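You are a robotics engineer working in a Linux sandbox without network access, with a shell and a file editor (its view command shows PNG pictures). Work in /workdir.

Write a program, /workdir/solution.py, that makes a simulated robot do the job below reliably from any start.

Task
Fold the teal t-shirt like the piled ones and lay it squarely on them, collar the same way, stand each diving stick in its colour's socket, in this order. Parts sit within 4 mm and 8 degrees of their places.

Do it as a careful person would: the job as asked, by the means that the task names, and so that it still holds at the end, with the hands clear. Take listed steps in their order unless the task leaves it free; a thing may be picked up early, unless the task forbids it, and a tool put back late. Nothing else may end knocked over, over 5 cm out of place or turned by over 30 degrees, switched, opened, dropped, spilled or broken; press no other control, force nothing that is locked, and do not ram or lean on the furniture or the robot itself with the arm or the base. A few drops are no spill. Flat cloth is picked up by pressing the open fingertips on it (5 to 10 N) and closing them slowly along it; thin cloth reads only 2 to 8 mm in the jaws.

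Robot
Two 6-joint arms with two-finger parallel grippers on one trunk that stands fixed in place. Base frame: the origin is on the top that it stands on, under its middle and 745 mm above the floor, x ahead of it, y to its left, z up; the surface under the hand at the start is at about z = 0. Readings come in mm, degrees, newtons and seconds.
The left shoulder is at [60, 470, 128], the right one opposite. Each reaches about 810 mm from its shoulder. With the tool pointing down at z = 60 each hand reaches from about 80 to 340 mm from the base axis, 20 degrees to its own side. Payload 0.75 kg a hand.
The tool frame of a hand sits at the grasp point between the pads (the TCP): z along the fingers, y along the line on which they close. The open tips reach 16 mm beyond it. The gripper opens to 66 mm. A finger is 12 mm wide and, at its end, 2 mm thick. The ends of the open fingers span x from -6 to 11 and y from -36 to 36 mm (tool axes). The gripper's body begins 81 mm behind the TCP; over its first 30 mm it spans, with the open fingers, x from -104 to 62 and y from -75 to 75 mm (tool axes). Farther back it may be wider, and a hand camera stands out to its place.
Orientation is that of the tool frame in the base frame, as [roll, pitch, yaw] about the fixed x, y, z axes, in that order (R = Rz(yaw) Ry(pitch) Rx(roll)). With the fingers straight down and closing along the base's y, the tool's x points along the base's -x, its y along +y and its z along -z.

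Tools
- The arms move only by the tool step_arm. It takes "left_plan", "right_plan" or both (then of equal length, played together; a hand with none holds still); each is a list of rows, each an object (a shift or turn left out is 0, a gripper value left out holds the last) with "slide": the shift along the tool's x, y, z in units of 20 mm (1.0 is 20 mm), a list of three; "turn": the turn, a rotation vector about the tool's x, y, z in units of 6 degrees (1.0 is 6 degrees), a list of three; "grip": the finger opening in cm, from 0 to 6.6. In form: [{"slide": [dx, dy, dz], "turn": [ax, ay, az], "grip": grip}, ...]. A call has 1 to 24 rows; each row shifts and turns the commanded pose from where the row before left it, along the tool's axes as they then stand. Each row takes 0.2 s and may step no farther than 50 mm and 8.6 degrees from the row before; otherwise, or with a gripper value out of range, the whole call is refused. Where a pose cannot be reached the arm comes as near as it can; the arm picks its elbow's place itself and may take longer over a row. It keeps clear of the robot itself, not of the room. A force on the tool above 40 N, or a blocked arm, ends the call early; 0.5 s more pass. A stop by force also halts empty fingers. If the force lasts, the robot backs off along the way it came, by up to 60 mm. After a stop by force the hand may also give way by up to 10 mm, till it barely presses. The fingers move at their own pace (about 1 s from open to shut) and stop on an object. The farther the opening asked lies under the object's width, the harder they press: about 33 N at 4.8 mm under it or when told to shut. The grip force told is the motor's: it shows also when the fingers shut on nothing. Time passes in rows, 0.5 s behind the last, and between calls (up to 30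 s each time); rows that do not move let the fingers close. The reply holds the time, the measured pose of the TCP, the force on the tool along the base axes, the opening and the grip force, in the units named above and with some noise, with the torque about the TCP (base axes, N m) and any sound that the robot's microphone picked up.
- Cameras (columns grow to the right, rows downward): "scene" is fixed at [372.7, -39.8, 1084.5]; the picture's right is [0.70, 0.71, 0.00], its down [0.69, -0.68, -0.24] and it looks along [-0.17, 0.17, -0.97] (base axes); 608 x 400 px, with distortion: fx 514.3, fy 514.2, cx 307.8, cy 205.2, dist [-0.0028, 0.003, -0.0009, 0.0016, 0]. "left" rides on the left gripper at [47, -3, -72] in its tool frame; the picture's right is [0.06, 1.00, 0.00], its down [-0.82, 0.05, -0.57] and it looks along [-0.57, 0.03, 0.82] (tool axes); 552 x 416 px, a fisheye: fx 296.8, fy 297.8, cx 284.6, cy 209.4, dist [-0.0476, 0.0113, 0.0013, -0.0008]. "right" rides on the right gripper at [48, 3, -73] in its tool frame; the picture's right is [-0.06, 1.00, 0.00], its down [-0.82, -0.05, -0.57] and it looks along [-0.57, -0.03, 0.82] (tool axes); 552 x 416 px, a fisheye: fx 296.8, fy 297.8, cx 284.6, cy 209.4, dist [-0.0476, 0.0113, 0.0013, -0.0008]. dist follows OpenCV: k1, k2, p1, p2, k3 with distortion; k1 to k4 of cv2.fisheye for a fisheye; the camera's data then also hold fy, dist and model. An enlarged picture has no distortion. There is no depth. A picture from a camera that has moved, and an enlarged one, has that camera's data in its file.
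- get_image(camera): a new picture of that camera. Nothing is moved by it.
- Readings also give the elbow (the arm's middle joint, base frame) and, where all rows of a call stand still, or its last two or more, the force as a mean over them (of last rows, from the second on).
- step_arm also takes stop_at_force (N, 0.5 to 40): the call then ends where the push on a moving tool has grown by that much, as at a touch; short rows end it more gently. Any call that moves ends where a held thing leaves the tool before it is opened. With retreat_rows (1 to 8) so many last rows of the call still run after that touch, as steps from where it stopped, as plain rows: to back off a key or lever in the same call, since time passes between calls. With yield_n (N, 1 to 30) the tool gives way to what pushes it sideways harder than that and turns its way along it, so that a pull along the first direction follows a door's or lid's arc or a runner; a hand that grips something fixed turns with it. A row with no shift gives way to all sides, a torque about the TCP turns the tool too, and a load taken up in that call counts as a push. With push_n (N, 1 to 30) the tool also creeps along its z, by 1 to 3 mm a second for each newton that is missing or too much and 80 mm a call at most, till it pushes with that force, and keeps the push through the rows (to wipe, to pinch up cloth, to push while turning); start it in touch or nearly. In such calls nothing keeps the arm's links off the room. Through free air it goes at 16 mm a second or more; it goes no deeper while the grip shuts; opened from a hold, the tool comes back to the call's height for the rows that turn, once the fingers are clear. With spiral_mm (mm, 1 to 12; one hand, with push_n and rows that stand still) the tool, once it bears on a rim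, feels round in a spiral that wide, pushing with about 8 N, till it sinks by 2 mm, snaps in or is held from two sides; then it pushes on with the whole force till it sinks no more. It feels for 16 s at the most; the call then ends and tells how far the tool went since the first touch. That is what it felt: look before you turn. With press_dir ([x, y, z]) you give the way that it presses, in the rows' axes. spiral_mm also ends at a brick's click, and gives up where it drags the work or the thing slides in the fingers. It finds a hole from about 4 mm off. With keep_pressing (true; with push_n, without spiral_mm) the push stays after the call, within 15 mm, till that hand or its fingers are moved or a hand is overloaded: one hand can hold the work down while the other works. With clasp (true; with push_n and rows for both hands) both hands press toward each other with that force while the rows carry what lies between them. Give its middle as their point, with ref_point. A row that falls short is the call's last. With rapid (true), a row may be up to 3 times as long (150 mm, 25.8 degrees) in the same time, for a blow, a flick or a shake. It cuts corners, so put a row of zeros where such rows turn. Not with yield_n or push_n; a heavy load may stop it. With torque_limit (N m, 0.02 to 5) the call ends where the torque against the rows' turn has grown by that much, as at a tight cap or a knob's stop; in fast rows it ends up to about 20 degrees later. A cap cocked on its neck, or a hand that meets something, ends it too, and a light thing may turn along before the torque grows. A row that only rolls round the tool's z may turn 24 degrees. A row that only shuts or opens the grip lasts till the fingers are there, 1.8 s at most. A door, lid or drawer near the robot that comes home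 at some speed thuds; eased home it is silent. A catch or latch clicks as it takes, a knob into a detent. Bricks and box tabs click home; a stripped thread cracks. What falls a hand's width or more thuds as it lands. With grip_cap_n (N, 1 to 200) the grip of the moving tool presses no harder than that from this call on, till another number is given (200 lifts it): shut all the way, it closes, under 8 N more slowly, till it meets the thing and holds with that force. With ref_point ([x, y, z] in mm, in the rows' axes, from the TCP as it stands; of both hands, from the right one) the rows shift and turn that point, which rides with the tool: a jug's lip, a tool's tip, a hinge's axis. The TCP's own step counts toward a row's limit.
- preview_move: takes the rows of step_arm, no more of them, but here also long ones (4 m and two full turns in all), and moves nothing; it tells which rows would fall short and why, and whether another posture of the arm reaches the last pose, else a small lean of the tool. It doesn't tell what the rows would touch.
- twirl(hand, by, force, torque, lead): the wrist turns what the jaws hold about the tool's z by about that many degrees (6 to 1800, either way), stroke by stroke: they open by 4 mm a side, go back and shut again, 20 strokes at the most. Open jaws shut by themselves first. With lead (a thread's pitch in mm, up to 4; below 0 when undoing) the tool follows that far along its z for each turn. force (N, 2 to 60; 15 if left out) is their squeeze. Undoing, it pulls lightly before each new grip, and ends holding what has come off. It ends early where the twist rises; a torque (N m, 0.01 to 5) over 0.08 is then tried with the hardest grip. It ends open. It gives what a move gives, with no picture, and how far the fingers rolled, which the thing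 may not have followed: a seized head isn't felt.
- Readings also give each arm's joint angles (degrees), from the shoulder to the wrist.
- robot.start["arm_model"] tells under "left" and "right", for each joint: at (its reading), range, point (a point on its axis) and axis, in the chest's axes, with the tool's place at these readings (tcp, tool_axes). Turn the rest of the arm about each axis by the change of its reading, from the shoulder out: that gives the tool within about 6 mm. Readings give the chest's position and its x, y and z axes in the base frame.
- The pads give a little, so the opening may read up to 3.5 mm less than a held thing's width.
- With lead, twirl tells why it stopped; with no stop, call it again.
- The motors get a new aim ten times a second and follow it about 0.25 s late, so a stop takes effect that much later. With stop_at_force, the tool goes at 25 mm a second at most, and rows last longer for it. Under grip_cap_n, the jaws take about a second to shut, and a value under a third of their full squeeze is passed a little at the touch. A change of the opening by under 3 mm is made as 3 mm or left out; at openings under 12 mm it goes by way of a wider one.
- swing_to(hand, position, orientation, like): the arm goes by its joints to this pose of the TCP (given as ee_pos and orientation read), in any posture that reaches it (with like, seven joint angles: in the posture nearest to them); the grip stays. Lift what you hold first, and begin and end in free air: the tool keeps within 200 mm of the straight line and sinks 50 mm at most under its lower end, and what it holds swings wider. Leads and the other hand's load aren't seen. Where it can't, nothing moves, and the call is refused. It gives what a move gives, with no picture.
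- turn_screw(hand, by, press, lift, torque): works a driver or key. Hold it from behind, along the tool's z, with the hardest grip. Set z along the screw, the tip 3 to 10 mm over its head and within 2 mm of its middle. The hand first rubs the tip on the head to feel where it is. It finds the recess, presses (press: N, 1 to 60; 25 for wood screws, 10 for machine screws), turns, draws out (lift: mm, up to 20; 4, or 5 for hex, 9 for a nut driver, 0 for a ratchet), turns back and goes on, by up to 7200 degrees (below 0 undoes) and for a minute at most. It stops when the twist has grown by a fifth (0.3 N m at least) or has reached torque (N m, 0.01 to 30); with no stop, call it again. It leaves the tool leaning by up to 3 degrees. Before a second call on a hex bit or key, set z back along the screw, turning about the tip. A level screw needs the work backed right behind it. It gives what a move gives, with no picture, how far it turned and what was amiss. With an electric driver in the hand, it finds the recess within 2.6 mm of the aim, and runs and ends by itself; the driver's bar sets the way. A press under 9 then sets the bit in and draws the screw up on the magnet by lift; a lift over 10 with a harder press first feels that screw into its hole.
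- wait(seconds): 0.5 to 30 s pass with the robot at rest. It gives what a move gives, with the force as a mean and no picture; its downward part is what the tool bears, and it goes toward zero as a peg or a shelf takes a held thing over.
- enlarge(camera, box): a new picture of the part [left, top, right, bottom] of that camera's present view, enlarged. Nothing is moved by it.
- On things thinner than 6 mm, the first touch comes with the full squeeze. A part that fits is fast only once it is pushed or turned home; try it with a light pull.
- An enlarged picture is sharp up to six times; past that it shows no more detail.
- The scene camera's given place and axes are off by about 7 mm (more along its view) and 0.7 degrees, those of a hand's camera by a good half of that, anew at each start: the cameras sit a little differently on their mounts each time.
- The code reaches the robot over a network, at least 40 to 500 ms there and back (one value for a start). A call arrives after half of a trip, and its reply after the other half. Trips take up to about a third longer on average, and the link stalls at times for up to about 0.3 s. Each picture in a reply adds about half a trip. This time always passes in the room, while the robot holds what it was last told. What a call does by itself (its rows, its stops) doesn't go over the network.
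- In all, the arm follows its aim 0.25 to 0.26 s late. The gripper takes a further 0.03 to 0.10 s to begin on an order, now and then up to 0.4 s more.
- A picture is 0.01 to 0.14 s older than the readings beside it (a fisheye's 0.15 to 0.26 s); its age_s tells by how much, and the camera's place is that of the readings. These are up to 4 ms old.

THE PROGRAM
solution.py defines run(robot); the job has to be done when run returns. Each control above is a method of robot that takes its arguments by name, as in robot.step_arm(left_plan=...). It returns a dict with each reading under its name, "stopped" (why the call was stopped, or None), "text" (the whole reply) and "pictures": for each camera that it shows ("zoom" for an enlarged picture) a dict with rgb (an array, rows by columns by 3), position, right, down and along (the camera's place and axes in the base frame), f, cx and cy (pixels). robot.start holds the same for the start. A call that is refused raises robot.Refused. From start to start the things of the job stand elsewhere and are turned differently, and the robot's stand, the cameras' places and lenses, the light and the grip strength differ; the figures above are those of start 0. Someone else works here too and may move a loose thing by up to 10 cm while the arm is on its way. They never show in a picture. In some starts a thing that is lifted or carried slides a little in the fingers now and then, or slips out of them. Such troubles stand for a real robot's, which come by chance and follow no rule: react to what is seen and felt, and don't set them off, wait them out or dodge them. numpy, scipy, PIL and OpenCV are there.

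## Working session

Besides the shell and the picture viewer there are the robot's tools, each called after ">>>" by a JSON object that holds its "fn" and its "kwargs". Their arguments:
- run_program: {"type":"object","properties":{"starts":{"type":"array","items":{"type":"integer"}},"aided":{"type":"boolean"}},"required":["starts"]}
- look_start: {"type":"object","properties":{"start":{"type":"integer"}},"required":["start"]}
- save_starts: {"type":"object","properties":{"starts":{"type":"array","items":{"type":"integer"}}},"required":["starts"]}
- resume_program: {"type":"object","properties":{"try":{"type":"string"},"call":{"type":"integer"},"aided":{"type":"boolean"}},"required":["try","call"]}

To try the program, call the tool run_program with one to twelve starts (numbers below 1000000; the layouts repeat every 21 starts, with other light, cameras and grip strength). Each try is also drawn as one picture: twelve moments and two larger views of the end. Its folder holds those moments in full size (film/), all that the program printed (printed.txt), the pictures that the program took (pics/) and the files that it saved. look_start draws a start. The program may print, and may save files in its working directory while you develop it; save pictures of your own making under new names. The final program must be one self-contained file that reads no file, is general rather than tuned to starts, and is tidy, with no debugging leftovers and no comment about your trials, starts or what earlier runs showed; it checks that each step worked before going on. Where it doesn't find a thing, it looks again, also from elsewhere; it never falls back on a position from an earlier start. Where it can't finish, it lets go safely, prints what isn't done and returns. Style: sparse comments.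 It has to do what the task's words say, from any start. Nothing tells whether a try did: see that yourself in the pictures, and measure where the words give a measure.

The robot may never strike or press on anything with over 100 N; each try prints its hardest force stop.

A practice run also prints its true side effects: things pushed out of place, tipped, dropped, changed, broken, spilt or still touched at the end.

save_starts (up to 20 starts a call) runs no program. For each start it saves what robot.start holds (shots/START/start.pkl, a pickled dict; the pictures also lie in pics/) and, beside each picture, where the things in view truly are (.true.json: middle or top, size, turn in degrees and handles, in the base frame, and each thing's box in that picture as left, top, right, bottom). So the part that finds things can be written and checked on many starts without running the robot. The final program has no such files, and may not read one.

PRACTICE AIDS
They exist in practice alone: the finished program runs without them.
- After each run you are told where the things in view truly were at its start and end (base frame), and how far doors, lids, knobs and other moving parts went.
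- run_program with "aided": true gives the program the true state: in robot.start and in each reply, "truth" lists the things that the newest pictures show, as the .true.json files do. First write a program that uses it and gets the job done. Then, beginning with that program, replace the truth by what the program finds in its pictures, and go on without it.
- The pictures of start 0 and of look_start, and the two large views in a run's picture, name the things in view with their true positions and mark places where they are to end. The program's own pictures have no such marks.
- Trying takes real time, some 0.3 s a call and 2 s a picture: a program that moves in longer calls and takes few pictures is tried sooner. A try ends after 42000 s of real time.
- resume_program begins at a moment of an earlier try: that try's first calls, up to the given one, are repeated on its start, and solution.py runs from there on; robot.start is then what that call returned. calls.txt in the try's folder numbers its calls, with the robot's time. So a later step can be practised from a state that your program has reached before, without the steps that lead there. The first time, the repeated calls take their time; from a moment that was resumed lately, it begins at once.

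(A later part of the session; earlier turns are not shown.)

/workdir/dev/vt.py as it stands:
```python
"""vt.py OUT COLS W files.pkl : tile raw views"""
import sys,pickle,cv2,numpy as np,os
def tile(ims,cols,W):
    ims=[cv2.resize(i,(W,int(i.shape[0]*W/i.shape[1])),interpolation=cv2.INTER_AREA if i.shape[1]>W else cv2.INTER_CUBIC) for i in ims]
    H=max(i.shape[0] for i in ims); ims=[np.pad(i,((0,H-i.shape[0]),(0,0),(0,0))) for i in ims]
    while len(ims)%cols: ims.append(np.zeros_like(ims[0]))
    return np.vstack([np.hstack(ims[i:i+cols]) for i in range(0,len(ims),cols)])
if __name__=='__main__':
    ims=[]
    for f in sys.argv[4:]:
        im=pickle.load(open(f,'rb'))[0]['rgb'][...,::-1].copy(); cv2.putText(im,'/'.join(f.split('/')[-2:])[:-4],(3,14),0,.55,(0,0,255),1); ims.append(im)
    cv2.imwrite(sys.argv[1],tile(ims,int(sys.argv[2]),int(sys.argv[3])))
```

```bash
cd /workdir; ls dev dev/src; wc -l dev/src/*.py dev/x_*.py
```

```text
dev:
__pycache__
build.py
calan.py
calan2.py
calan3.py
colan.py
colan2.py
exp009.py
fake.py
fake2.py
lib.py
m0.png
m1.png
m2.png
m3.png
mont.py
sol.py
src
sv.py
t.png
t1.png
t2.png
t_cal.py
t_lane.py
t_pile.py
tile.py
tv.py
vt.py
x_cloth.py
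x_fake.py
x_sticks.py

dev/src:
a_core.py
b_marks.py
c_sight.py
d_cloth.py
e_sticks.py
  457 dev/src/a_core.py
  131 dev/src/b_marks.py
  139 dev/src/c_sight.py
  109 dev/src/d_cloth.py
  161 dev/src/e_sticks.py
  197 dev/x_cloth.py
   18 dev/x_fake.py
   13 dev/x_sticks.py
 1225 total
```

```bash
cd /workdir/dev; cat x_cloth.py; cat sv.py
```

```text
VARIANTS = {  # drop, shift, opening, closing, order, half
    0: (90, 50, 40, 'across', 'sleeve', 2), 4: (90, 50, 40, 'along', 'sleeve', 2), 8: (30, 50, 50, 'across', 'sleeve', 2),
    11: (30, 50, 30, 'along', 'hem', 2), 13: (90, 30, 30, 'across', 'hem', 1), 15: (140, 50, 40, 'along', 'sleeve', 1),
    17: (140, 60, 40, 'across', 'side', 2), 20: (60, 60, 40, 'along', 'side', 1), 5: (90, 40, 50, 'along', 'sleeve', 2),
    7: (60, 40, 40, 'across', 'sleeve', 1), 12: (90, 10, 40, 'along', 'sleeve', 2), 3: (90, 50, 40, 'across', 'sleeve', 1)}
FOLD = 86.0


def run(robot):
    rig = Rig(robot)
    k = int(os.getcwd().split('start')[-1]) % 21
    drop, shift, opening, closing, order, half = VARIANTS[k]
    marks = calibrate(rig)
    rig.move(right=park(rig, 'right'))
    pile = find_pile(rig)
    ready = (vec(290, 250, 280), aim(-45, 90), 66)
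    rig.move(left=ready)
    shirt = survey(rig, 'right', [(330, -430), (330, -200)], pick_shirt, 5, [(300, 0), (300, -620)])
    edge = table_edge(shirt.views)
    sticks = vec([p[:2] + [0, d] for (kind, _), p in marks.items() if kind == 'stick' for d in (-60, 0, 60)])
    lane = plan_lane(rig, pile, sticks, edge)
    rig.log('lane', lane.origin, lane.angle, 'edge', edge, plan_lane.margins.round())
    hands = Hands(rig)

    def T():
        t = rig.truth['teal t-shirt']
        rig.log('   TRUE', vec(t['own_corners']).astype(int).tolist(), t['neck'], 'open', t['lies_open'], 'top', t['top_z'])
        return t

    def look(spots=None):
        if norm(rig.pose('left')[0] - ready[0]) > 40:
            rig.move(left=ready)
        b = survey(rig, 'right', spots or [lane.place(60, 20), lane.place(300, 110), lane.place(280, -130)], pick_shirt, 5)
        T()
        return b

    def check(tag, p, true, limit=55):
        rig.log(tag, p, 'true', vec(true[:2]), 'off', norm(p - true[:2]) if p is not None else None)
        return p if p is not None and norm(p - true[:2]) < limit else vec(true[:2])

    def pinch(**k):
        grips = {h: k.pop(h) for h in ('left', 'right') if h in k}
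        for attempt in range(3):
            missed = hands.pinch(**k, **grips)
            if not missed:
                return
            hands.release(*missed)
            grips = {h: (grips[h][0] + unit(shirt.middle - grips[h][0]) * 8, grips[h][1]) for h in missed}
            k['opening'] = 55
        raise Trouble('pinch')

    # 1 bundle
    shirt = survey(rig, 'right', [shirt.middle], pick_shirt, 5)
    o = shirt.outline
    i, j = np.unravel_index(np.argmax(norm(o[:, None] - o, axis=2)), (len(o),) * 2)
    tip = max(o[i], o[j], key=lambda p: shirt.around(p, 80)[0])
    rig.log('tips', o[i], o[j], shirt.around(o[i], 80)[0] * 100, shirt.around(o[j], 80)[0] * 100)
    out = unit(tip - shirt.middle)
    grip = check('neck', tip - out * 24, T()['neck'])
    left = rig.arms['left']
    goal = max((vec(x, y) for x in range(380, 480, 10) for y in range(-170, -40, 10)),
               key=lambda p: min(spare_reach(left, pile, p)[0] - 15, off_pile(pile, p) - 45, norm(sticks - p, axis=1).min() - 50, 25) - abs(p[0] - 380) / 20 - p[1] / 30)
    tail = vec(min(goal[0], edge - 170) - max(0, goal[0] - (edge - 170)) * 0.8, goal[1] - 410)
    rig.log('bundle to', goal, tail)
    right = rig.arms['right']
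    pose = right.reach(at(grip, 6), heading(out))
    hands.azimuth['right'] = heading(out)
    rig.move(right=[(pose[0] + UP * 110, pose[1], 55), (pose[0] + UP * 40, pose[1]), pose])
    rig.step({'right': [row()] * 4 + [row(opening=55 * f) for f in (0.66, 0.33, 0)]}, push_n=6)
    rig.state('shut', ['right']); rig.log(rig.last['text'])
    way = heading(goal - tail) - 90
    rig.move(right=[(at(grip, 200), pose[1]), (at(tail, 500), aim(right.toward(tail), 10))], rest=2)
    rig.move(right=[(at(tail, 430), aim(right.toward(tail), 20)), (at(goal + unit(tail - goal) * 80, 90), aim(35 + way, 55)),
                    (at(goal, 30), aim(45 + way, 65))], stride=40)
    rig.state('laid', ['right'])
    hands.release('right', opening=45)
    shirt = look([goal * 0.75 + tail * 0.25, goal * 0.25 + tail * 0.75])
    t = rig.truth['teal t-shirt']
    line = Frame(shirt.farthest(unit(goal - tail)), heading(goal - tail))
    neck = shirt.inset(line.origin, 24)
    far = [shirt.outline[i] for i, _ in shirt.corners() if 230 < norm(shirt.outline[i] - line.origin) < 345]
    far = min(far, key=lambda p: line.local(p)[1], default=None)
    neck = check('neck', neck, t['neck'])
    cuff = check('cuff', None if far is None else shirt.inset(far, 28), t['own_corners'][3], 70)
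    across = heading(neck - cuff) + 90

    # 2 first drape
    pinch(opening=40, left=(neck, across), right=(cuff, across))
    span = norm(rig.tips('left') - rig.tips('right'))
    rig.log('span', span)
    span = min(span, 275)
    hands.azimuth = {'left': lane.angle - 90, 'right': lane.angle + 90}
    hang = {'left': 390, 'right': 390 - drop}
    w = {'left': 60, 'right': 60 - np.sqrt(span ** 2 - drop ** 2)}
    hands.carry(dip=70, rest=3, **{h: [rig.tips(h) + UP * 120, at(lane.place(230, w[h] + shift), hang[h] + 50),
                                       at(lane.place(130, w[h] + shift), hang[h] + 65), at(lane.place(30, w[h] + shift), hang[h] + 55)] for h in w})
    hands.carry(dip=70, **{h: [at(lane.place(30 + min(f, 345), w[h] + shift * (1 - f / 390)), max(hang[h] - f, 25)) for f in np.linspace(0, 380, 6)] for h in w})
    hands.release('left', 'right')
    shirt = look()

    # 3 by the hem
    for attempt in range(2):
        t = rig.truth['teal t-shirt']
        hem = find_hem(shirt, lane)
        a = check('hem a', None if hem is None else shirt.inset(hem[0], 28), t['own_corners'][1], 45)
        b = check('hem b', None if hem is None else shirt.inset(hem[1], 28), t['own_corners'][0], 45)
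        along = heading(a - b) - 90
        short = -spare_reach(left, pile, a)[0]
        if short > 0 and attempt == 0:
            pinch(right=(a, along))
            to = a + unit(left.shoulder[:2] - a) * (short + 25)
            hands.carry(right=[at(a, 30), at(to, 30), at(to, 18)])
            hands.release('right')
            shirt = look()
        else:
            break
    pinch(opening=40, left=(a, along), right=(b, along))
    hands.azimuth = {'left': lane.angle - 90, 'right': lane.angle + 90}
    w = {'left': 127, 'right': -127}
    hands.carry(dip=70, rest=3, **{h: [rig.tips(h) + UP * 80, at(lane.place(200, w[h]), 300), at(lane.place(320, w[h]), 440), at(lane.place(430, w[h]), 450)] for h in w})
    hands.carry(dip=70, **{h: [at(lane.place(430 - f * 1.08, w[h]), max(380 - f, 22)) for f in np.linspace(0, 370, 6)] for h in w})
    hands.release('left', 'right')
    shirt = look()

    # 4 sides
    hem = find_hem(shirt, lane)
    if hem is None:
        rig.log('no hem'); hem = vec(rig.truth['teal t-shirt']['own_corners'])[[1, 0], :2]
    body = Frame((hem[0] + hem[1]) / 2, heading(hem[0] - hem[1]) - 90)
    s, w = body.local(shirt.outline).T
    mids = [(w[abs(s - x) < 6].max() + w[abs(s - x) < 6].min()) / 2 for x in range(30, 200, 20)]
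    slope, offset = np.polyfit(range(30, 200, 20), mids, 1)
    rig.log('body', body.origin, body.angle, norm(hem[0] - hem[1]), 'slope', np.degrees(slope), offset, 'length', s.max())
    body = Frame(body.place(0, offset), body.angle + np.clip(np.degrees(slope), -8, 8) / 2)

    def fold_in(side, low, high, least=18):
        s, w = body.local(shirt.outline).T
        among = (s > low) & (s < high)
        reach = (side * w[among]).max()
        if reach < FOLD + least:
            return False
        near = among & (side * w > reach - 18)
        s0 = np.clip(np.median(s[near]), s.min() + 22, None) if low > 0 else max(s[near].min() + 22, s.min() + 20)
        w0 = (side * w[among & (abs(s - s0) < 8)]).max() - (opening / 2 + 3 if closing == 'across' else 15)
        r = w0 - FOLD
        end = r - (opening / 2 if closing == 'across' else 0)
        rig.log('fold', side, 's', s0, 'w', w0, 'reach', reach)
        place = body.place(s0, side * w0)
        pinch(opening=opening, base=PILE_TOP if off_pile(pile, place) < 0 else 0, right=(place, body.angle + (90 if closing == 'across' else 0)))
        path = [(FOLD + r * 0.7, 14 + 0.5 * r), (FOLD, 14 + 0.75 * r), (FOLD - end * 0.7, 18 + 0.45 * r), (FOLD - end, 22)]
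        hands.carry(stride=28, right=[at(body.place(s0, side * x), z) for x, z in path])
        hands.release('right', opening=opening * 0.7)
        return True

    zones = {'sleeve': [(200, 480), (-30, 70)], 'hem': [(-30, 70), (200, 480)], 'side': [(110, 150), (200, 480)]}[order]
    for low, high in zones:
        for side in (1, -1):
            fold_in(side, low, high)
        shirt = look()
    for attempt in range(1):
        done = [fold_in(side, 1, 480, 40) for side in (1, -1)]
        if any(done):
            shirt = look()

    # 5 half fold
    s, w = body.local(shirt.outline).T
    start, end = np.percentile(s, 4), np.percentile(s, 97)
    low = (s > start + 12) & (s < start + 40)
    ws = {'left': w[low].max() - 20, 'right': w[low].min() + 20} if half == 2 else {'right': (w[low].max() + w[low].min()) / 2}
    rig.log('strip', start, end, ws)
    pinch(opening=opening, dip=65 if half == 2 else 90, **{h: (body.place(start + 24, x), body.angle) for h, x in ws.items()})
    hands.azimuth = {'left': body.angle - 90, 'right': body.angle + 90}
    run_ = end - start - 24 - 55
    hands.carry(dip=60 if half == 2 else 90, stride=35, **{h: [at(body.place(start + 24 + run_ * f, x), z) for f, z in ((0.1, 70), (0.3, 130), (0.5, 155), (0.7, 130), (0.9, 70), (1, 32))] for h, x in ws.items()})
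    hands.release(*ws, opening=opening * 0.7)
    shirt = look([body.place(300, 0)])

    # 6 onto the pile
    s, w = body.local(shirt.outline).T
    start = np.percentile(s, 8)
    low = (s > start + 15) & (s < start + 45)
    ws = {'left': w[low].max() - 22, 'right': w[low].min() + 22}
    rig.log('packet', start, s.max(), ws)
    pinch(opening=44, dip=65, base=6, **{h: (body.place(start + 28, x), body.angle) for h, x in ws.items()})
    gap = (ws['left'] - ws['right']) / 2
    hands.carry(dip=60, stride=35, **{h: [at(body.place(start + 28 + d, x), z) for d, z in ((15, 80), (60, 190), (80, 300))] for h, x in ws.items()})
    hands.azimuth = {'left': pile.angle - 90, 'right': pile.angle + 90}
    ws = {'left': gap, 'right': -gap}
    hands.carry(dip=60, stride=35, rest=3, **{h: [at(pile.place(40, x), 300), at(pile.place(10, x), 280)] for h, x in ws.items()})
    hands.carry(dip=60, stride=25, **{h: [at(pile.place(d, x), PILE_TOP + z) for d, z in ((12, 205), (50, 160), (110, 105), (170, 55), (210, 28))] for h, x in ws.items()})
    hands.release('left', 'right')
    rig.move(right=park(rig, 'right'))
    survey(rig, 'left', [pile.place(115, 0)], pick_shirt, 52)
    rig.log(rig.truth['teal t-shirt'], rig.truth['folded white t-shirt'])
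    rig.move(left=park(rig, 'left'))
"""sv.py OUT COLS W files(sNNN.pkl) : tile surveys with truth"""
import sys,pickle; sys.path.insert(0,'/workdir/dev')
from sol import *
from vt import tile
def draw(f,crop=(30,330,60,440)):
    rgb,o,t,z=pickle.load(open(f,'rb'))[:4]; S=2
    im=cv2.resize(np.clip(rgb[...,::-1]*1.35,0,255).astype(np.uint8),None,fx=S,fy=S,interpolation=cv2.INTER_CUBIC)
    if t:
        for q,col in zip(t['own_corners']+[t['neck']],[(255,0,0),(255,255,255),(0,255,0),(0,255,255),(0,0,255)]): cv2.circle(im,tuple(map(int,DESK.pixels(q)*S)),6,col,2)
    c=DESK.pixels(o.mean(0))*S; im=np.pad(im,((300,300),(300,300),(0,0)))[c[1]+10:c[1]+590,c[0]+10:c[0]+590].copy()
    cv2.putText(im,f.split('start')[-1][:-4]+' '+str(o.mean(0).round().astype(int)),(5,25),0,.9,(0,0,255),2); return im
if __name__=='__main__':
    cv2.imwrite(sys.argv[1],tile([draw(f) for f in sys.argv[4:]],int(sys.argv[2]),int(sys.argv[3])))
```

```bash
cd /workdir/dev; cat src/a_core.py
```

```text
"""Fold the teal t-shirt onto the pile, then stand the diving sticks in their sockets.

Lengths are in mm, angles in degrees, places in the robot's base frame.
"""
import itertools

import cv2
import numpy as np
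from scipy.optimize import least_squares
import os, pickle, time  #D


class Trouble(Exception):
    """A step that could not be carried out."""


# ---------------------------------------------------------------- geometry

def vec(*v):
    return np.array(v[0] if len(v) == 1 else v, float)


UP = vec(0, 0, 1)
TOOL = vec([[0, 0, 1], [0, 1, 0], [-1, 0, 0]])
TIP = 16.0
norm = np.linalg.norm


def unit(v):
    return vec(v) / (norm(v) + 1e-12)


def at(p, z):
    return vec(p[0], p[1], z)


def heading(v):
    return np.degrees(np.arctan2(v[1], v[0]))


def bearing(angle):
    return vec(np.cos(np.radians(angle)), np.sin(np.radians(angle)))


def left_of(v):
    return vec(-v[1], v[0])


def wrap(angle, period=360):
    return (angle + period / 2) % period - period / 2


def spin(axis, angle):
    c, s = np.cos(np.radians(angle)), np.sin(np.radians(angle))
    if axis == "x":
        return np.array([[1, 0, 0], [0, c, -s], [0, s, c]])
    if axis == "y":
        return np.array([[c, 0, s], [0, 1, 0], [-s, 0, c]])
    return np.array([[c, -s, 0], [s, c, 0], [0, 0, 1]])


def turned(rotvec):
    return cv2.Rodrigues(np.radians(rotvec))[0]


def turn_between(a, b):
    """Rotation vector from frame a to frame b, in the axes of a."""
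    return np.degrees(cv2.Rodrigues(a.T @ b)[0].ravel())


def aim(azimuth, dip, roll=0.0):
    """Tool frame pointing to an azimuth and below level; at roll 0 the camera is underneath."""
    return spin("z", azimuth) @ spin("y", dip) @ spin("x", roll) @ TOOL


def blend(a, b, t):
    return a[0] + (b[0] - a[0]) * t, a[1] @ turned(turn_between(a[1], b[1]) * t)


def by_tips(tips, frame):
    return vec(tips) - frame[:, 2] * TIP, frame


def tips_of(pose):
    return pose[0] + pose[1][:, 2] * TIP


class Frame:
    """A place and a direction on the table; s runs along the direction and w to its left."""

    def __init__(self, origin, angle):
        self.origin, self.angle = vec(origin[:2]), float(angle)
        self.axes = vec(bearing(angle), bearing(angle + 90))

    def place(self, s, w):
        return self.origin + vec(s, w) @ self.axes

    def places(self, points):
        return self.origin + vec(points) @ self.axes

    def local(self, points):
        return (vec(points)[..., :2] - self.origin) @ self.axes.T


# ---------------------------------------------------------------- arms

def clearance(pose, points, opening):
    """Least distance of the points from the gripper's body and fingers."""
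    x, y, z = ((points - pose[0]) @ pose[1]).T
    y, back = np.abs(y), np.clip(-z + TIP, 0, 97) / 97
    body = np.maximum.reduce([-104 - x, x - 62, y - 75, z + 81, -260 - z])
    camera = np.maximum.reduce([np.abs(x - 47) - 18, y - 20, np.abs(z + 76) - 16])
    fingers = np.maximum.reduce([np.abs(x - 2) - 9 - 16 * back, y - opening / 2 - 3 - 40 * back,
                                 opening / 2 - 8 - y, z - TIP, -81 - z])
    return min(body.min(), camera.min(), fingers.min() + 8)


class Arm:
    """Kinematics of one arm. `error` holds its joint offsets and its camera's mounting error."""

    UPPER, FORE, HAND, BEND = 305.9, 300.0, 199.7, 11.3
    LOW = vec(-172, -101, 6, -172, -101, -172)
    HIGH = vec(172, 67, 174, 172, 122, 172)
    MAST = vec([(0, 0, z) for z in range(0, 700, 25)])
    LEEWAY = sorted(itertools.product(range(-60, 61, 4), range(-80, 81, 10)), key=lambda o: abs(o[0]) + abs(o[1]))

    def __init__(self, name, start):
        self.name = name
        self.shoulder = vec(start["chest position"]) + start["arm_model"][name]["point"][1]
        self.mirror = np.diag([1.0, -1.0 if name == "left" else 1.0, 1.0])
        self.error = np.zeros(12)

    def forward(self, q):
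        base, lean = spin("z", q[0]), np.radians(q[1] + self.BEND)
        fore = base @ spin("y", q[1] + q[2] - 90)
        frame = fore @ spin("x", q[3]) @ spin("y", q[4]) @ spin("x", q[5]) @ TOOL
        p = base @ vec(np.sin(lean), 0, np.cos(lean)) * self.UPPER
        p += fore[:, 0] * self.FORE + frame[:, 2] * self.HAND
        return self.shoulder + self.mirror @ p, self.mirror @ frame @ self.mirror

    def inverse(self, pose, near=None):
        frame = self.mirror @ pose[1] @ self.mirror
        wrist = self.mirror @ (pose[0] - self.shoulder) - frame[:, 2] * self.HAND
        r, d = np.hypot(*wrist[:2]), norm(wrist)
        if not 110 < d < self.UPPER + self.FORE - 4 or r < 60:
            return None
        lean = np.arctan2(r, wrist[2]) - np.arccos(
            (self.UPPER ** 2 + d * d - self.FORE ** 2) / (2 * self.UPPER * d))
        rise = np.degrees(np.arctan2(wrist[2] - self.UPPER * np.cos(lean), r - self.UPPER * np.sin(lean)))
        waist, lean = heading(wrist), np.degrees(lean) - self.BEND
        m = (spin("z", waist) @ spin("y", -rise)).T @ frame @ TOOL.T
        bend = np.degrees(np.arccos(np.clip(m[0, 0], -1, 1)))
        options = [vec(waist, lean, 90 - lean - rise, heading((-s * m[2, 0], s * m[1, 0])), s * bend,
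                       heading((s * m[0, 2], s * m[0, 1]))) for s in (1, -1)]
        options = [q for q in options if (q >= self.LOW).all() and (q <= self.HIGH).all()]
        near = np.zeros(6) if near is None else near
        return min(options, key=lambda q: np.abs(q - near)[3:] @ [2, 1, 1], default=None)

    def shifted(self, pose, q, offsets):
        """A pose that rides on the tool at joint angles q, once these are changed by offsets."""
        (p0, f0), (p1, f1) = self.forward(q), self.forward(q + offsets)
        return p1 + f1 @ f0.T @ (pose[0] - p0), f1 @ f0.T @ pose[1]

    def toward(self, p):
        return heading(vec(p[:2]) - self.shoulder[:2])

    def distance(self, p):
        return norm(vec(p[:2]) - self.shoulder[:2])

    def easy(self, pose):
        """Whether the pose is reached with some room at every joint."""
        q = self.inverse(pose)
        wrist = pose[0] - pose[1][:, 2] * self.HAND
        return (q is not None and 24 < q[2] < 166 and abs(q[3]) < 110 and abs(q[4]) < 118
                and abs(q[5]) < 160 and (abs(q[4]) > 20 or abs(q[3]) < 3) and self.distance(wrist) > 110
                and self.clears_mast(pose, wrist))

    def clears_mast(self, pose, wrist):
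        if min(pose[0][0], wrist[0]) > 170:
            return True
        forearm = np.linspace(self.shoulder[:2], wrist[:2], 25)
        return norm(forearm, axis=1).min() > 65 and clearance(pose, self.MAST, 20) > 28

    def pose_at(self, tips, dip=90, roll=0.0, azimuth=None):
        """Pose with the fingertips at a point and a dip as near to the asked one as can be."""
        azimuth = self.toward(tips) if azimuth is None else azimuth
        lowest = 38 if tips[2] < 40 else 38 - (tips[2] - 40) / 2
        dips = np.arange(max(lowest, -50), 135, 2.0)
        wrists = tips - (self.HAND + TIP) * np.column_stack(
            [np.outer(np.cos(np.radians(dips)), bearing(azimuth)), -np.sin(np.radians(dips))])
        for option in sorted(dips[norm(wrists - self.shoulder, axis=1) < 595], key=lambda a: abs(a - dip)):
            pose = by_tips(tips, aim(azimuth, option, roll))
            if self.easy(pose):
                return pose
        return None

    def reach(self, tips, azimuth=None, dip=90):
        """Pose for cloth: the jaws close across the azimuth as far as may be, and are level near the table."""
        toward = self.toward(tips)
        twist = 0.0 if azimuth is None else wrap(azimuth - toward)
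        aloft = tips[2] > 110
        wanted = 0.0 if aloft else twist
        best, least = None, np.inf
        for swing in sorted({*range(-60, 61, 15), wanted, wanted * 0.8}, key=lambda a: abs(a - wanted)):
            cost = 0.7 * abs(swing - wanted)
            pose = self.pose_at(tips, dip, swing - twist if aloft else 0, toward + swing) if cost < least else None
            if pose is not None:
                cost += abs(np.degrees(np.arcsin(-np.clip(pose[1][2, 2], -1, 1))) - dip)
                if cost < least:
                    best, least = pose, cost
        return best

    def nearest(self, pose, near):
        """The pose itself or, out of reach, one that leans and shifts as little as it must; and its joints."""
        out = at(bearing(self.toward(pose[0])), 0)
        for lean, shift in self.LEEWAY:
            option = pose[0] + out * shift, turned(np.cross(UP, out) * lean) @ pose[1]
            q = self.inverse(option, near)
            if q is not None:
                return option, q
        raise Trouble(f"the {self.name} hand cannot reach {pose[0].round()}")

    def route(self, q, start, end, steps=30):
        """Poses from start to end: straight where the joints allow it, else by the joints."""
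        poses, now = [], q
        for i in range(1, steps + 1):
            pose = blend(start, end, i / steps)
            step = self.inverse(pose, now)
            if step is not None and (np.abs(step - now).max() < 25 or max(abs(now[4]), abs(step[4])) < 12):
                now = step
            elif i > 3:
                break
            poses.append(pose)
        else:
            return poses, now
        goal = self.nearest(end, q)[1]
        return [self.forward(q + (goal - q) * i / steps) for i in range(1, steps + 1)], goal


# ---------------------------------------------------------------- pictures

WOOD = vec(155, 125, 90)
COLOURS = {  # hue range, least saturation
    "pink": (315, 352, 0.33), "red": (354, 373, 0.55), "yellow": (38, 62, 0.60),
    "green": (85, 145, 0.33), "blue": (215, 245, 0.35), "purple": (255, 300, 0.35),
    "teal": (160, 208, 0.27),
}
FINGER = vec([3, 30, 19], [12, 30, 19], [12, 38, 19], [18, 80, -45], [-20, 85, -81], [-20, 33, -65], [-8, 30, 0])


class Grid:
    """A top view's raster: rows run along x, columns along y."""

    def __init__(self, low, high, step):
        self.low, self.step = vec(low[:2]), step
        self.xy = np.stack(np.meshgrid(np.arange(low[0], high[0], step), np.arange(low[1], high[1], step),
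                                       indexing="ij"), -1)
        self.shape = self.xy.shape[:2]

    def places(self, pixels):
        return self.low + vec(pixels).reshape(-1, 2)[:, ::-1] * self.step

    def pixels(self, places):
        return (((vec(places)[..., :2] - self.low) / self.step)[..., ::-1]).round().astype(np.int32)

    def fill(self, polygon):
        return cv2.fillPoly(np.zeros(self.shape, np.uint8), [self.pixels(polygon)], 1) > 0

    def disc(self, diameter):
        return cv2.getStructuringElement(cv2.MORPH_ELLIPSE, (int(diameter / self.step) | 1,) * 2)

    def outlines(self, mask):
        found = cv2.findContours(mask.astype(np.uint8), cv2.RETR_EXTERNAL, cv2.CHAIN_APPROX_NONE)[0]
        return [self.places(c) for c in sorted(found, key=cv2.contourArea, reverse=True)]


class View:
    """A hand camera's picture, with the fingers masked out."""

    def __init__(self, picture, arm, q, tool, opening=66):
        self.picture, self.arm, self.q = picture, arm, q
        self.given = vec(picture["position"]), np.column_stack([picture[k] for k in ("right", "down", "along")])
        self.clear = np.zeros(picture["rgb"].shape[:2], np.uint8)
        cv2.circle(self.clear, (round(picture["cx"]), round(picture["cy"])), round(picture["f"]), 1, -1)
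        self.clear[[0, -1]] = self.clear[:, [0, -1]] = 0
        edge = np.vstack([np.linspace(a, b, 8) for a, b in zip(FINGER, np.roll(FINGER, -1, 0))])
        edge[:, 1] -= (66 - opening) / 2
        for side in (1, -1):
            outline = self.pixels(tool[0] + (edge * [1, side, 1]) @ tool[1].T, self.given)
            cv2.fillPoly(self.clear, [outline.round().astype(np.int32)], 0)
        self.rgb = picture["rgb"].astype(np.float32)

    def pose(self, error=None):
        error = self.arm.error if error is None else error
        p, frame = self.arm.shifted(self.given, self.q, error[:6])
        return p + frame @ error[6:9], frame @ turned(error[9:])

    def pixels(self, points, pose=None):
        p, frame = pose or self.pose()
        x, y, z = ((vec(points).reshape(-1, 3) - p) @ frame).T
        r = np.hypot(x, y) + 1e-9
        angle = np.minimum(np.arctan2(r, z), 1.7)
        scale = angle * np.polyval([*self.picture["dist"][3::-1], 1], angle ** 2) / r
        return np.column_stack([x * scale * self.picture["f"] + self.picture["cx"],
                                y * scale * self.picture["fy"] + self.picture["cy"]])

    def top(self, grid, z):
        """The picture laid on the plane at height z, and where that plane is in sight."""
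        points = np.dstack([grid.xy, np.full(grid.shape, z)])
        uv = self.pixels(points).astype(np.float32).reshape(*grid.shape, 2)
        return (cv2.remap(self.rgb, uv, None, cv2.INTER_LINEAR),
                cv2.remap(self.clear, uv, None, cv2.INTER_NEAREST) > 0)

    def balance(self, gain):
        """White-balance on the table's wood, or with the given gain where little of it shows."""
        rgb, seen = self.top(Grid((120, -700), (500, 600), 10), 0)
        hue, saturation, value = cv2.cvtColor(rgb, cv2.COLOR_RGB2HSV).transpose(2, 0, 1)
        wood = seen & (np.abs(hue - 32) < 12) & (np.abs(saturation - 0.42) < 0.2) & (value > 60) & (value < 250)
        if wood.sum() > 300:
            gain = WOOD / np.median(rgb[wood], 0)
        self.rgb = (self.rgb * gain).astype(np.float32)
        return gain


def coloured(rgb, name):
    hue, saturation, value = cv2.cvtColor(rgb, cv2.COLOR_RGB2HSV).transpose(2, 0, 1)
    low, high, least = COLOURS[name]
    return ((hue - low) % 360 < high - low) & (saturation > least) & (value > 22)


def tidy(mask, grid, specks, gaps):
    mask = cv2.morphologyEx(mask.astype(np.uint8), cv2.MORPH_OPEN, grid.disc(specks))
    return cv2.morphologyEx(mask, cv2.MORPH_CLOSE, grid.disc(gaps)) > 0


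def measure(outline):
    """Middle, long direction, length, width and area of an outline's convex hull."""
    hull = cv2.convexHull(outline.astype(np.float32))
    m = cv2.moments(hull)
    if m["m00"] < 1:
        return outline[0], vec(1, 0), 0.0, 0.0, 0.0
    along = bearing(heading((m["mu20"] - m["mu02"], 2 * m["mu11"])) / 2)
    return (vec(m["m10"], m["m01"]) / m["m00"], along, np.ptp(outline @ along),
            np.ptp(outline @ left_of(along)), m["m00"])


# ---------------------------------------------------------------- robot

class Rig:
    """Moves the hands and takes pictures. Poses are true ones, corrected by the arms' calibration."""

    def __init__(self, robot):
        self.robot, self.last = robot, robot.start
        self.arms = {name: Arm(name, robot.start) for name in ("left", "right")}
        self.gain = {name: np.ones(3) for name in self.arms}
        self.calls, self.t0, self.truth = 0, time.time(), {t['name']: t for t in robot.start.get('truth', [])}  #D

    def log(self, *a):  #D
        with open('log.txt', 'a') as f:  #D
            print(f'[{self.calls} t={self.last["t"]} r={time.time() - self.t0:.0f}]', *[np.round(x, 1).tolist() if isinstance(x, (np.ndarray, float)) else x for x in a], file=f)  #D

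    def state(self, tag, hands=('left', 'right')):  #D
        self.log(tag, *[f"{h[0]}:{tips_of(self.pose(h)).round().astype(int).tolist()} F{self.force(h).round().astype(int).tolist()} w{self.width(h)} g{self.last[h + '_grasp_force']}" for h in hands], (self.last['stopped'] or '')[:200])  #D

    def joints(self, hand):
        return np.delete(vec(self.last[hand + "_joint angles"]), 2)

    def read_pose(self, hand):
        roll, pitch, yaw = self.last[hand + "_orientation"]
        return vec(self.last[hand + "_ee_pos"]), spin("z", yaw) @ spin("y", pitch) @ spin("x", roll)

    def pose(self, hand):
        arm = self.arms[hand]
        return arm.shifted(self.read_pose(hand), self.joints(hand), arm.error[:6])

    def tips(self, hand):
        return tips_of(self.pose(hand))

    def width(self, hand):
        return self.last[hand + "_width"]

    def force(self, hand):
        return vec(self.last[hand + "_contact_force"])

    def step(self, plans, **options):
        """Play rows; tells whether they ran to their end."""
        for i in range(0, len(next(iter(plans.values()))), 24):
            self.last = self.robot.step_arm(**{h + "_plan": rows[i:i + 24] for h, rows in plans.items()}, **options)
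            self.calls += 1  #D
            self.truth.update({t['name']: t for t in self.last.get('truth', [])})  #D
            if self.last["stopped"]:
                self.state('STOP', plans)  #D
                return False
        return True

    def move(self, left=None, right=None, stride=47, rest=0, **options):
        """Take each hand through its waypoints (place, frame[, opening]); both keep in step."""
        ways = {h: w if isinstance(w, list) else [w] for h, w in (("left", left), ("right", right)) if w is not None}
        now = {h: self.read_pose(h) for h in ways}
        q = {h: self.joints(h) for h in ways}
        plans = {h: [] for h in ways}
        for points in zip(*ways.values()):
            paths, cost = {}, 1e-4
            for h, point in zip(ways, points):
                arm = self.arms[h]
                end, goal = arm.nearest(point[:2], q[h])
                if norm(end[0] - point[0]) + norm(turn_between(end[1], point[1])) > 1: self.log('   nudged', h, point[0], end[0], norm(turn_between(end[1], point[1])))  #D
                path, q[h] = arm.route(q[h], now[h], arm.shifted(end, goal, -arm.error[:6]))
                paths[h] = [now[h]] + path
                cost = np.maximum(cost, [max(norm(a[0] - b[0]) / stride, norm(turn_between(a[1], b[1])) / 8.0)
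                                         for a, b in zip(paths[h], path)])
            spent = np.r_[0, np.cumsum(cost)]
            for t in np.interp(np.linspace(0, spent[-1], int(spent[-1]) + 2)[1:], spent, np.arange(len(spent))):
                i = min(int(t), len(cost) - 1)
                for h, point in zip(ways, points):
                    pose = blend(paths[h][i], paths[h][i + 1], t - i)
                    plans[h].append(row(now[h][1].T @ (pose[0] - now[h][0]), turn_between(now[h][1], pose[1]),
                                        *point[2:]))
                    now[h] = pose
        return self.step({h: rows + [row()] * rest for h, rows in plans.items()}, **options)

    def settle(self, tolerance=2.0, **goals):
        """Make up for the joints' sag and friction."""
        for _ in range(3):
            off = {h: goal[:2] for h, goal in goals.items() if norm(self.pose(h)[0] - goal[0]) > tolerance}
            if not off or not self.move(**off):
                break

    def grip(self, hands, opening, rows=3):
        return self.step({h: [row(opening=opening)] * rows for h in hands})

    def look(self, hand):
        r = self.robot.get_image(camera=hand)  #D
        self.calls += 1  #D
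        self.truth.update({t['name']: t for t in r.get('truth', [])})  #D
        picture = r["pictures"][hand]  #D
        picture = self.robot.get_image(camera=hand)["pictures"][hand]  #F
        view = View(picture, self.arms[hand], self.joints(hand), self.read_pose(hand), self.width(hand))
        self.gain[hand] = view.balance(self.gain[hand])
        pickle.dump((picture, hand, self.joints(hand), self.read_pose(hand), self.arms[hand].error, self.gain[hand], self.truth, self.width(hand)), open(f'v{self.calls:03d}.pkl', 'wb'))  #D
        return view


def row(slide=(0, 0, 0.02), turn=(0, 0, 0), opening=None):
    step = {"slide": [float(x) / 20 for x in slide], "turn": [float(x) / 6 for x in turn]}
    return step if opening is None else {**step, "grip": float(opening) / 10}


def viewing_pose(arm, target, distance, swing=0.0, slant=0.0, roll=0.0):
    """Tool pose that has the target in the part of the picture that the fingers leave free.

    The line of sight leans by slant from the vertical, away from the shoulder turned by swing.
    """
    azimuth = arm.toward(target) + swing
    sight = aim(azimuth, 90 - slant, roll)
    frame = sight @ spin("y", 15)
    return vec(target) - sight[:, 2] * distance - frame @ vec(47, 0, -72), frame
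```

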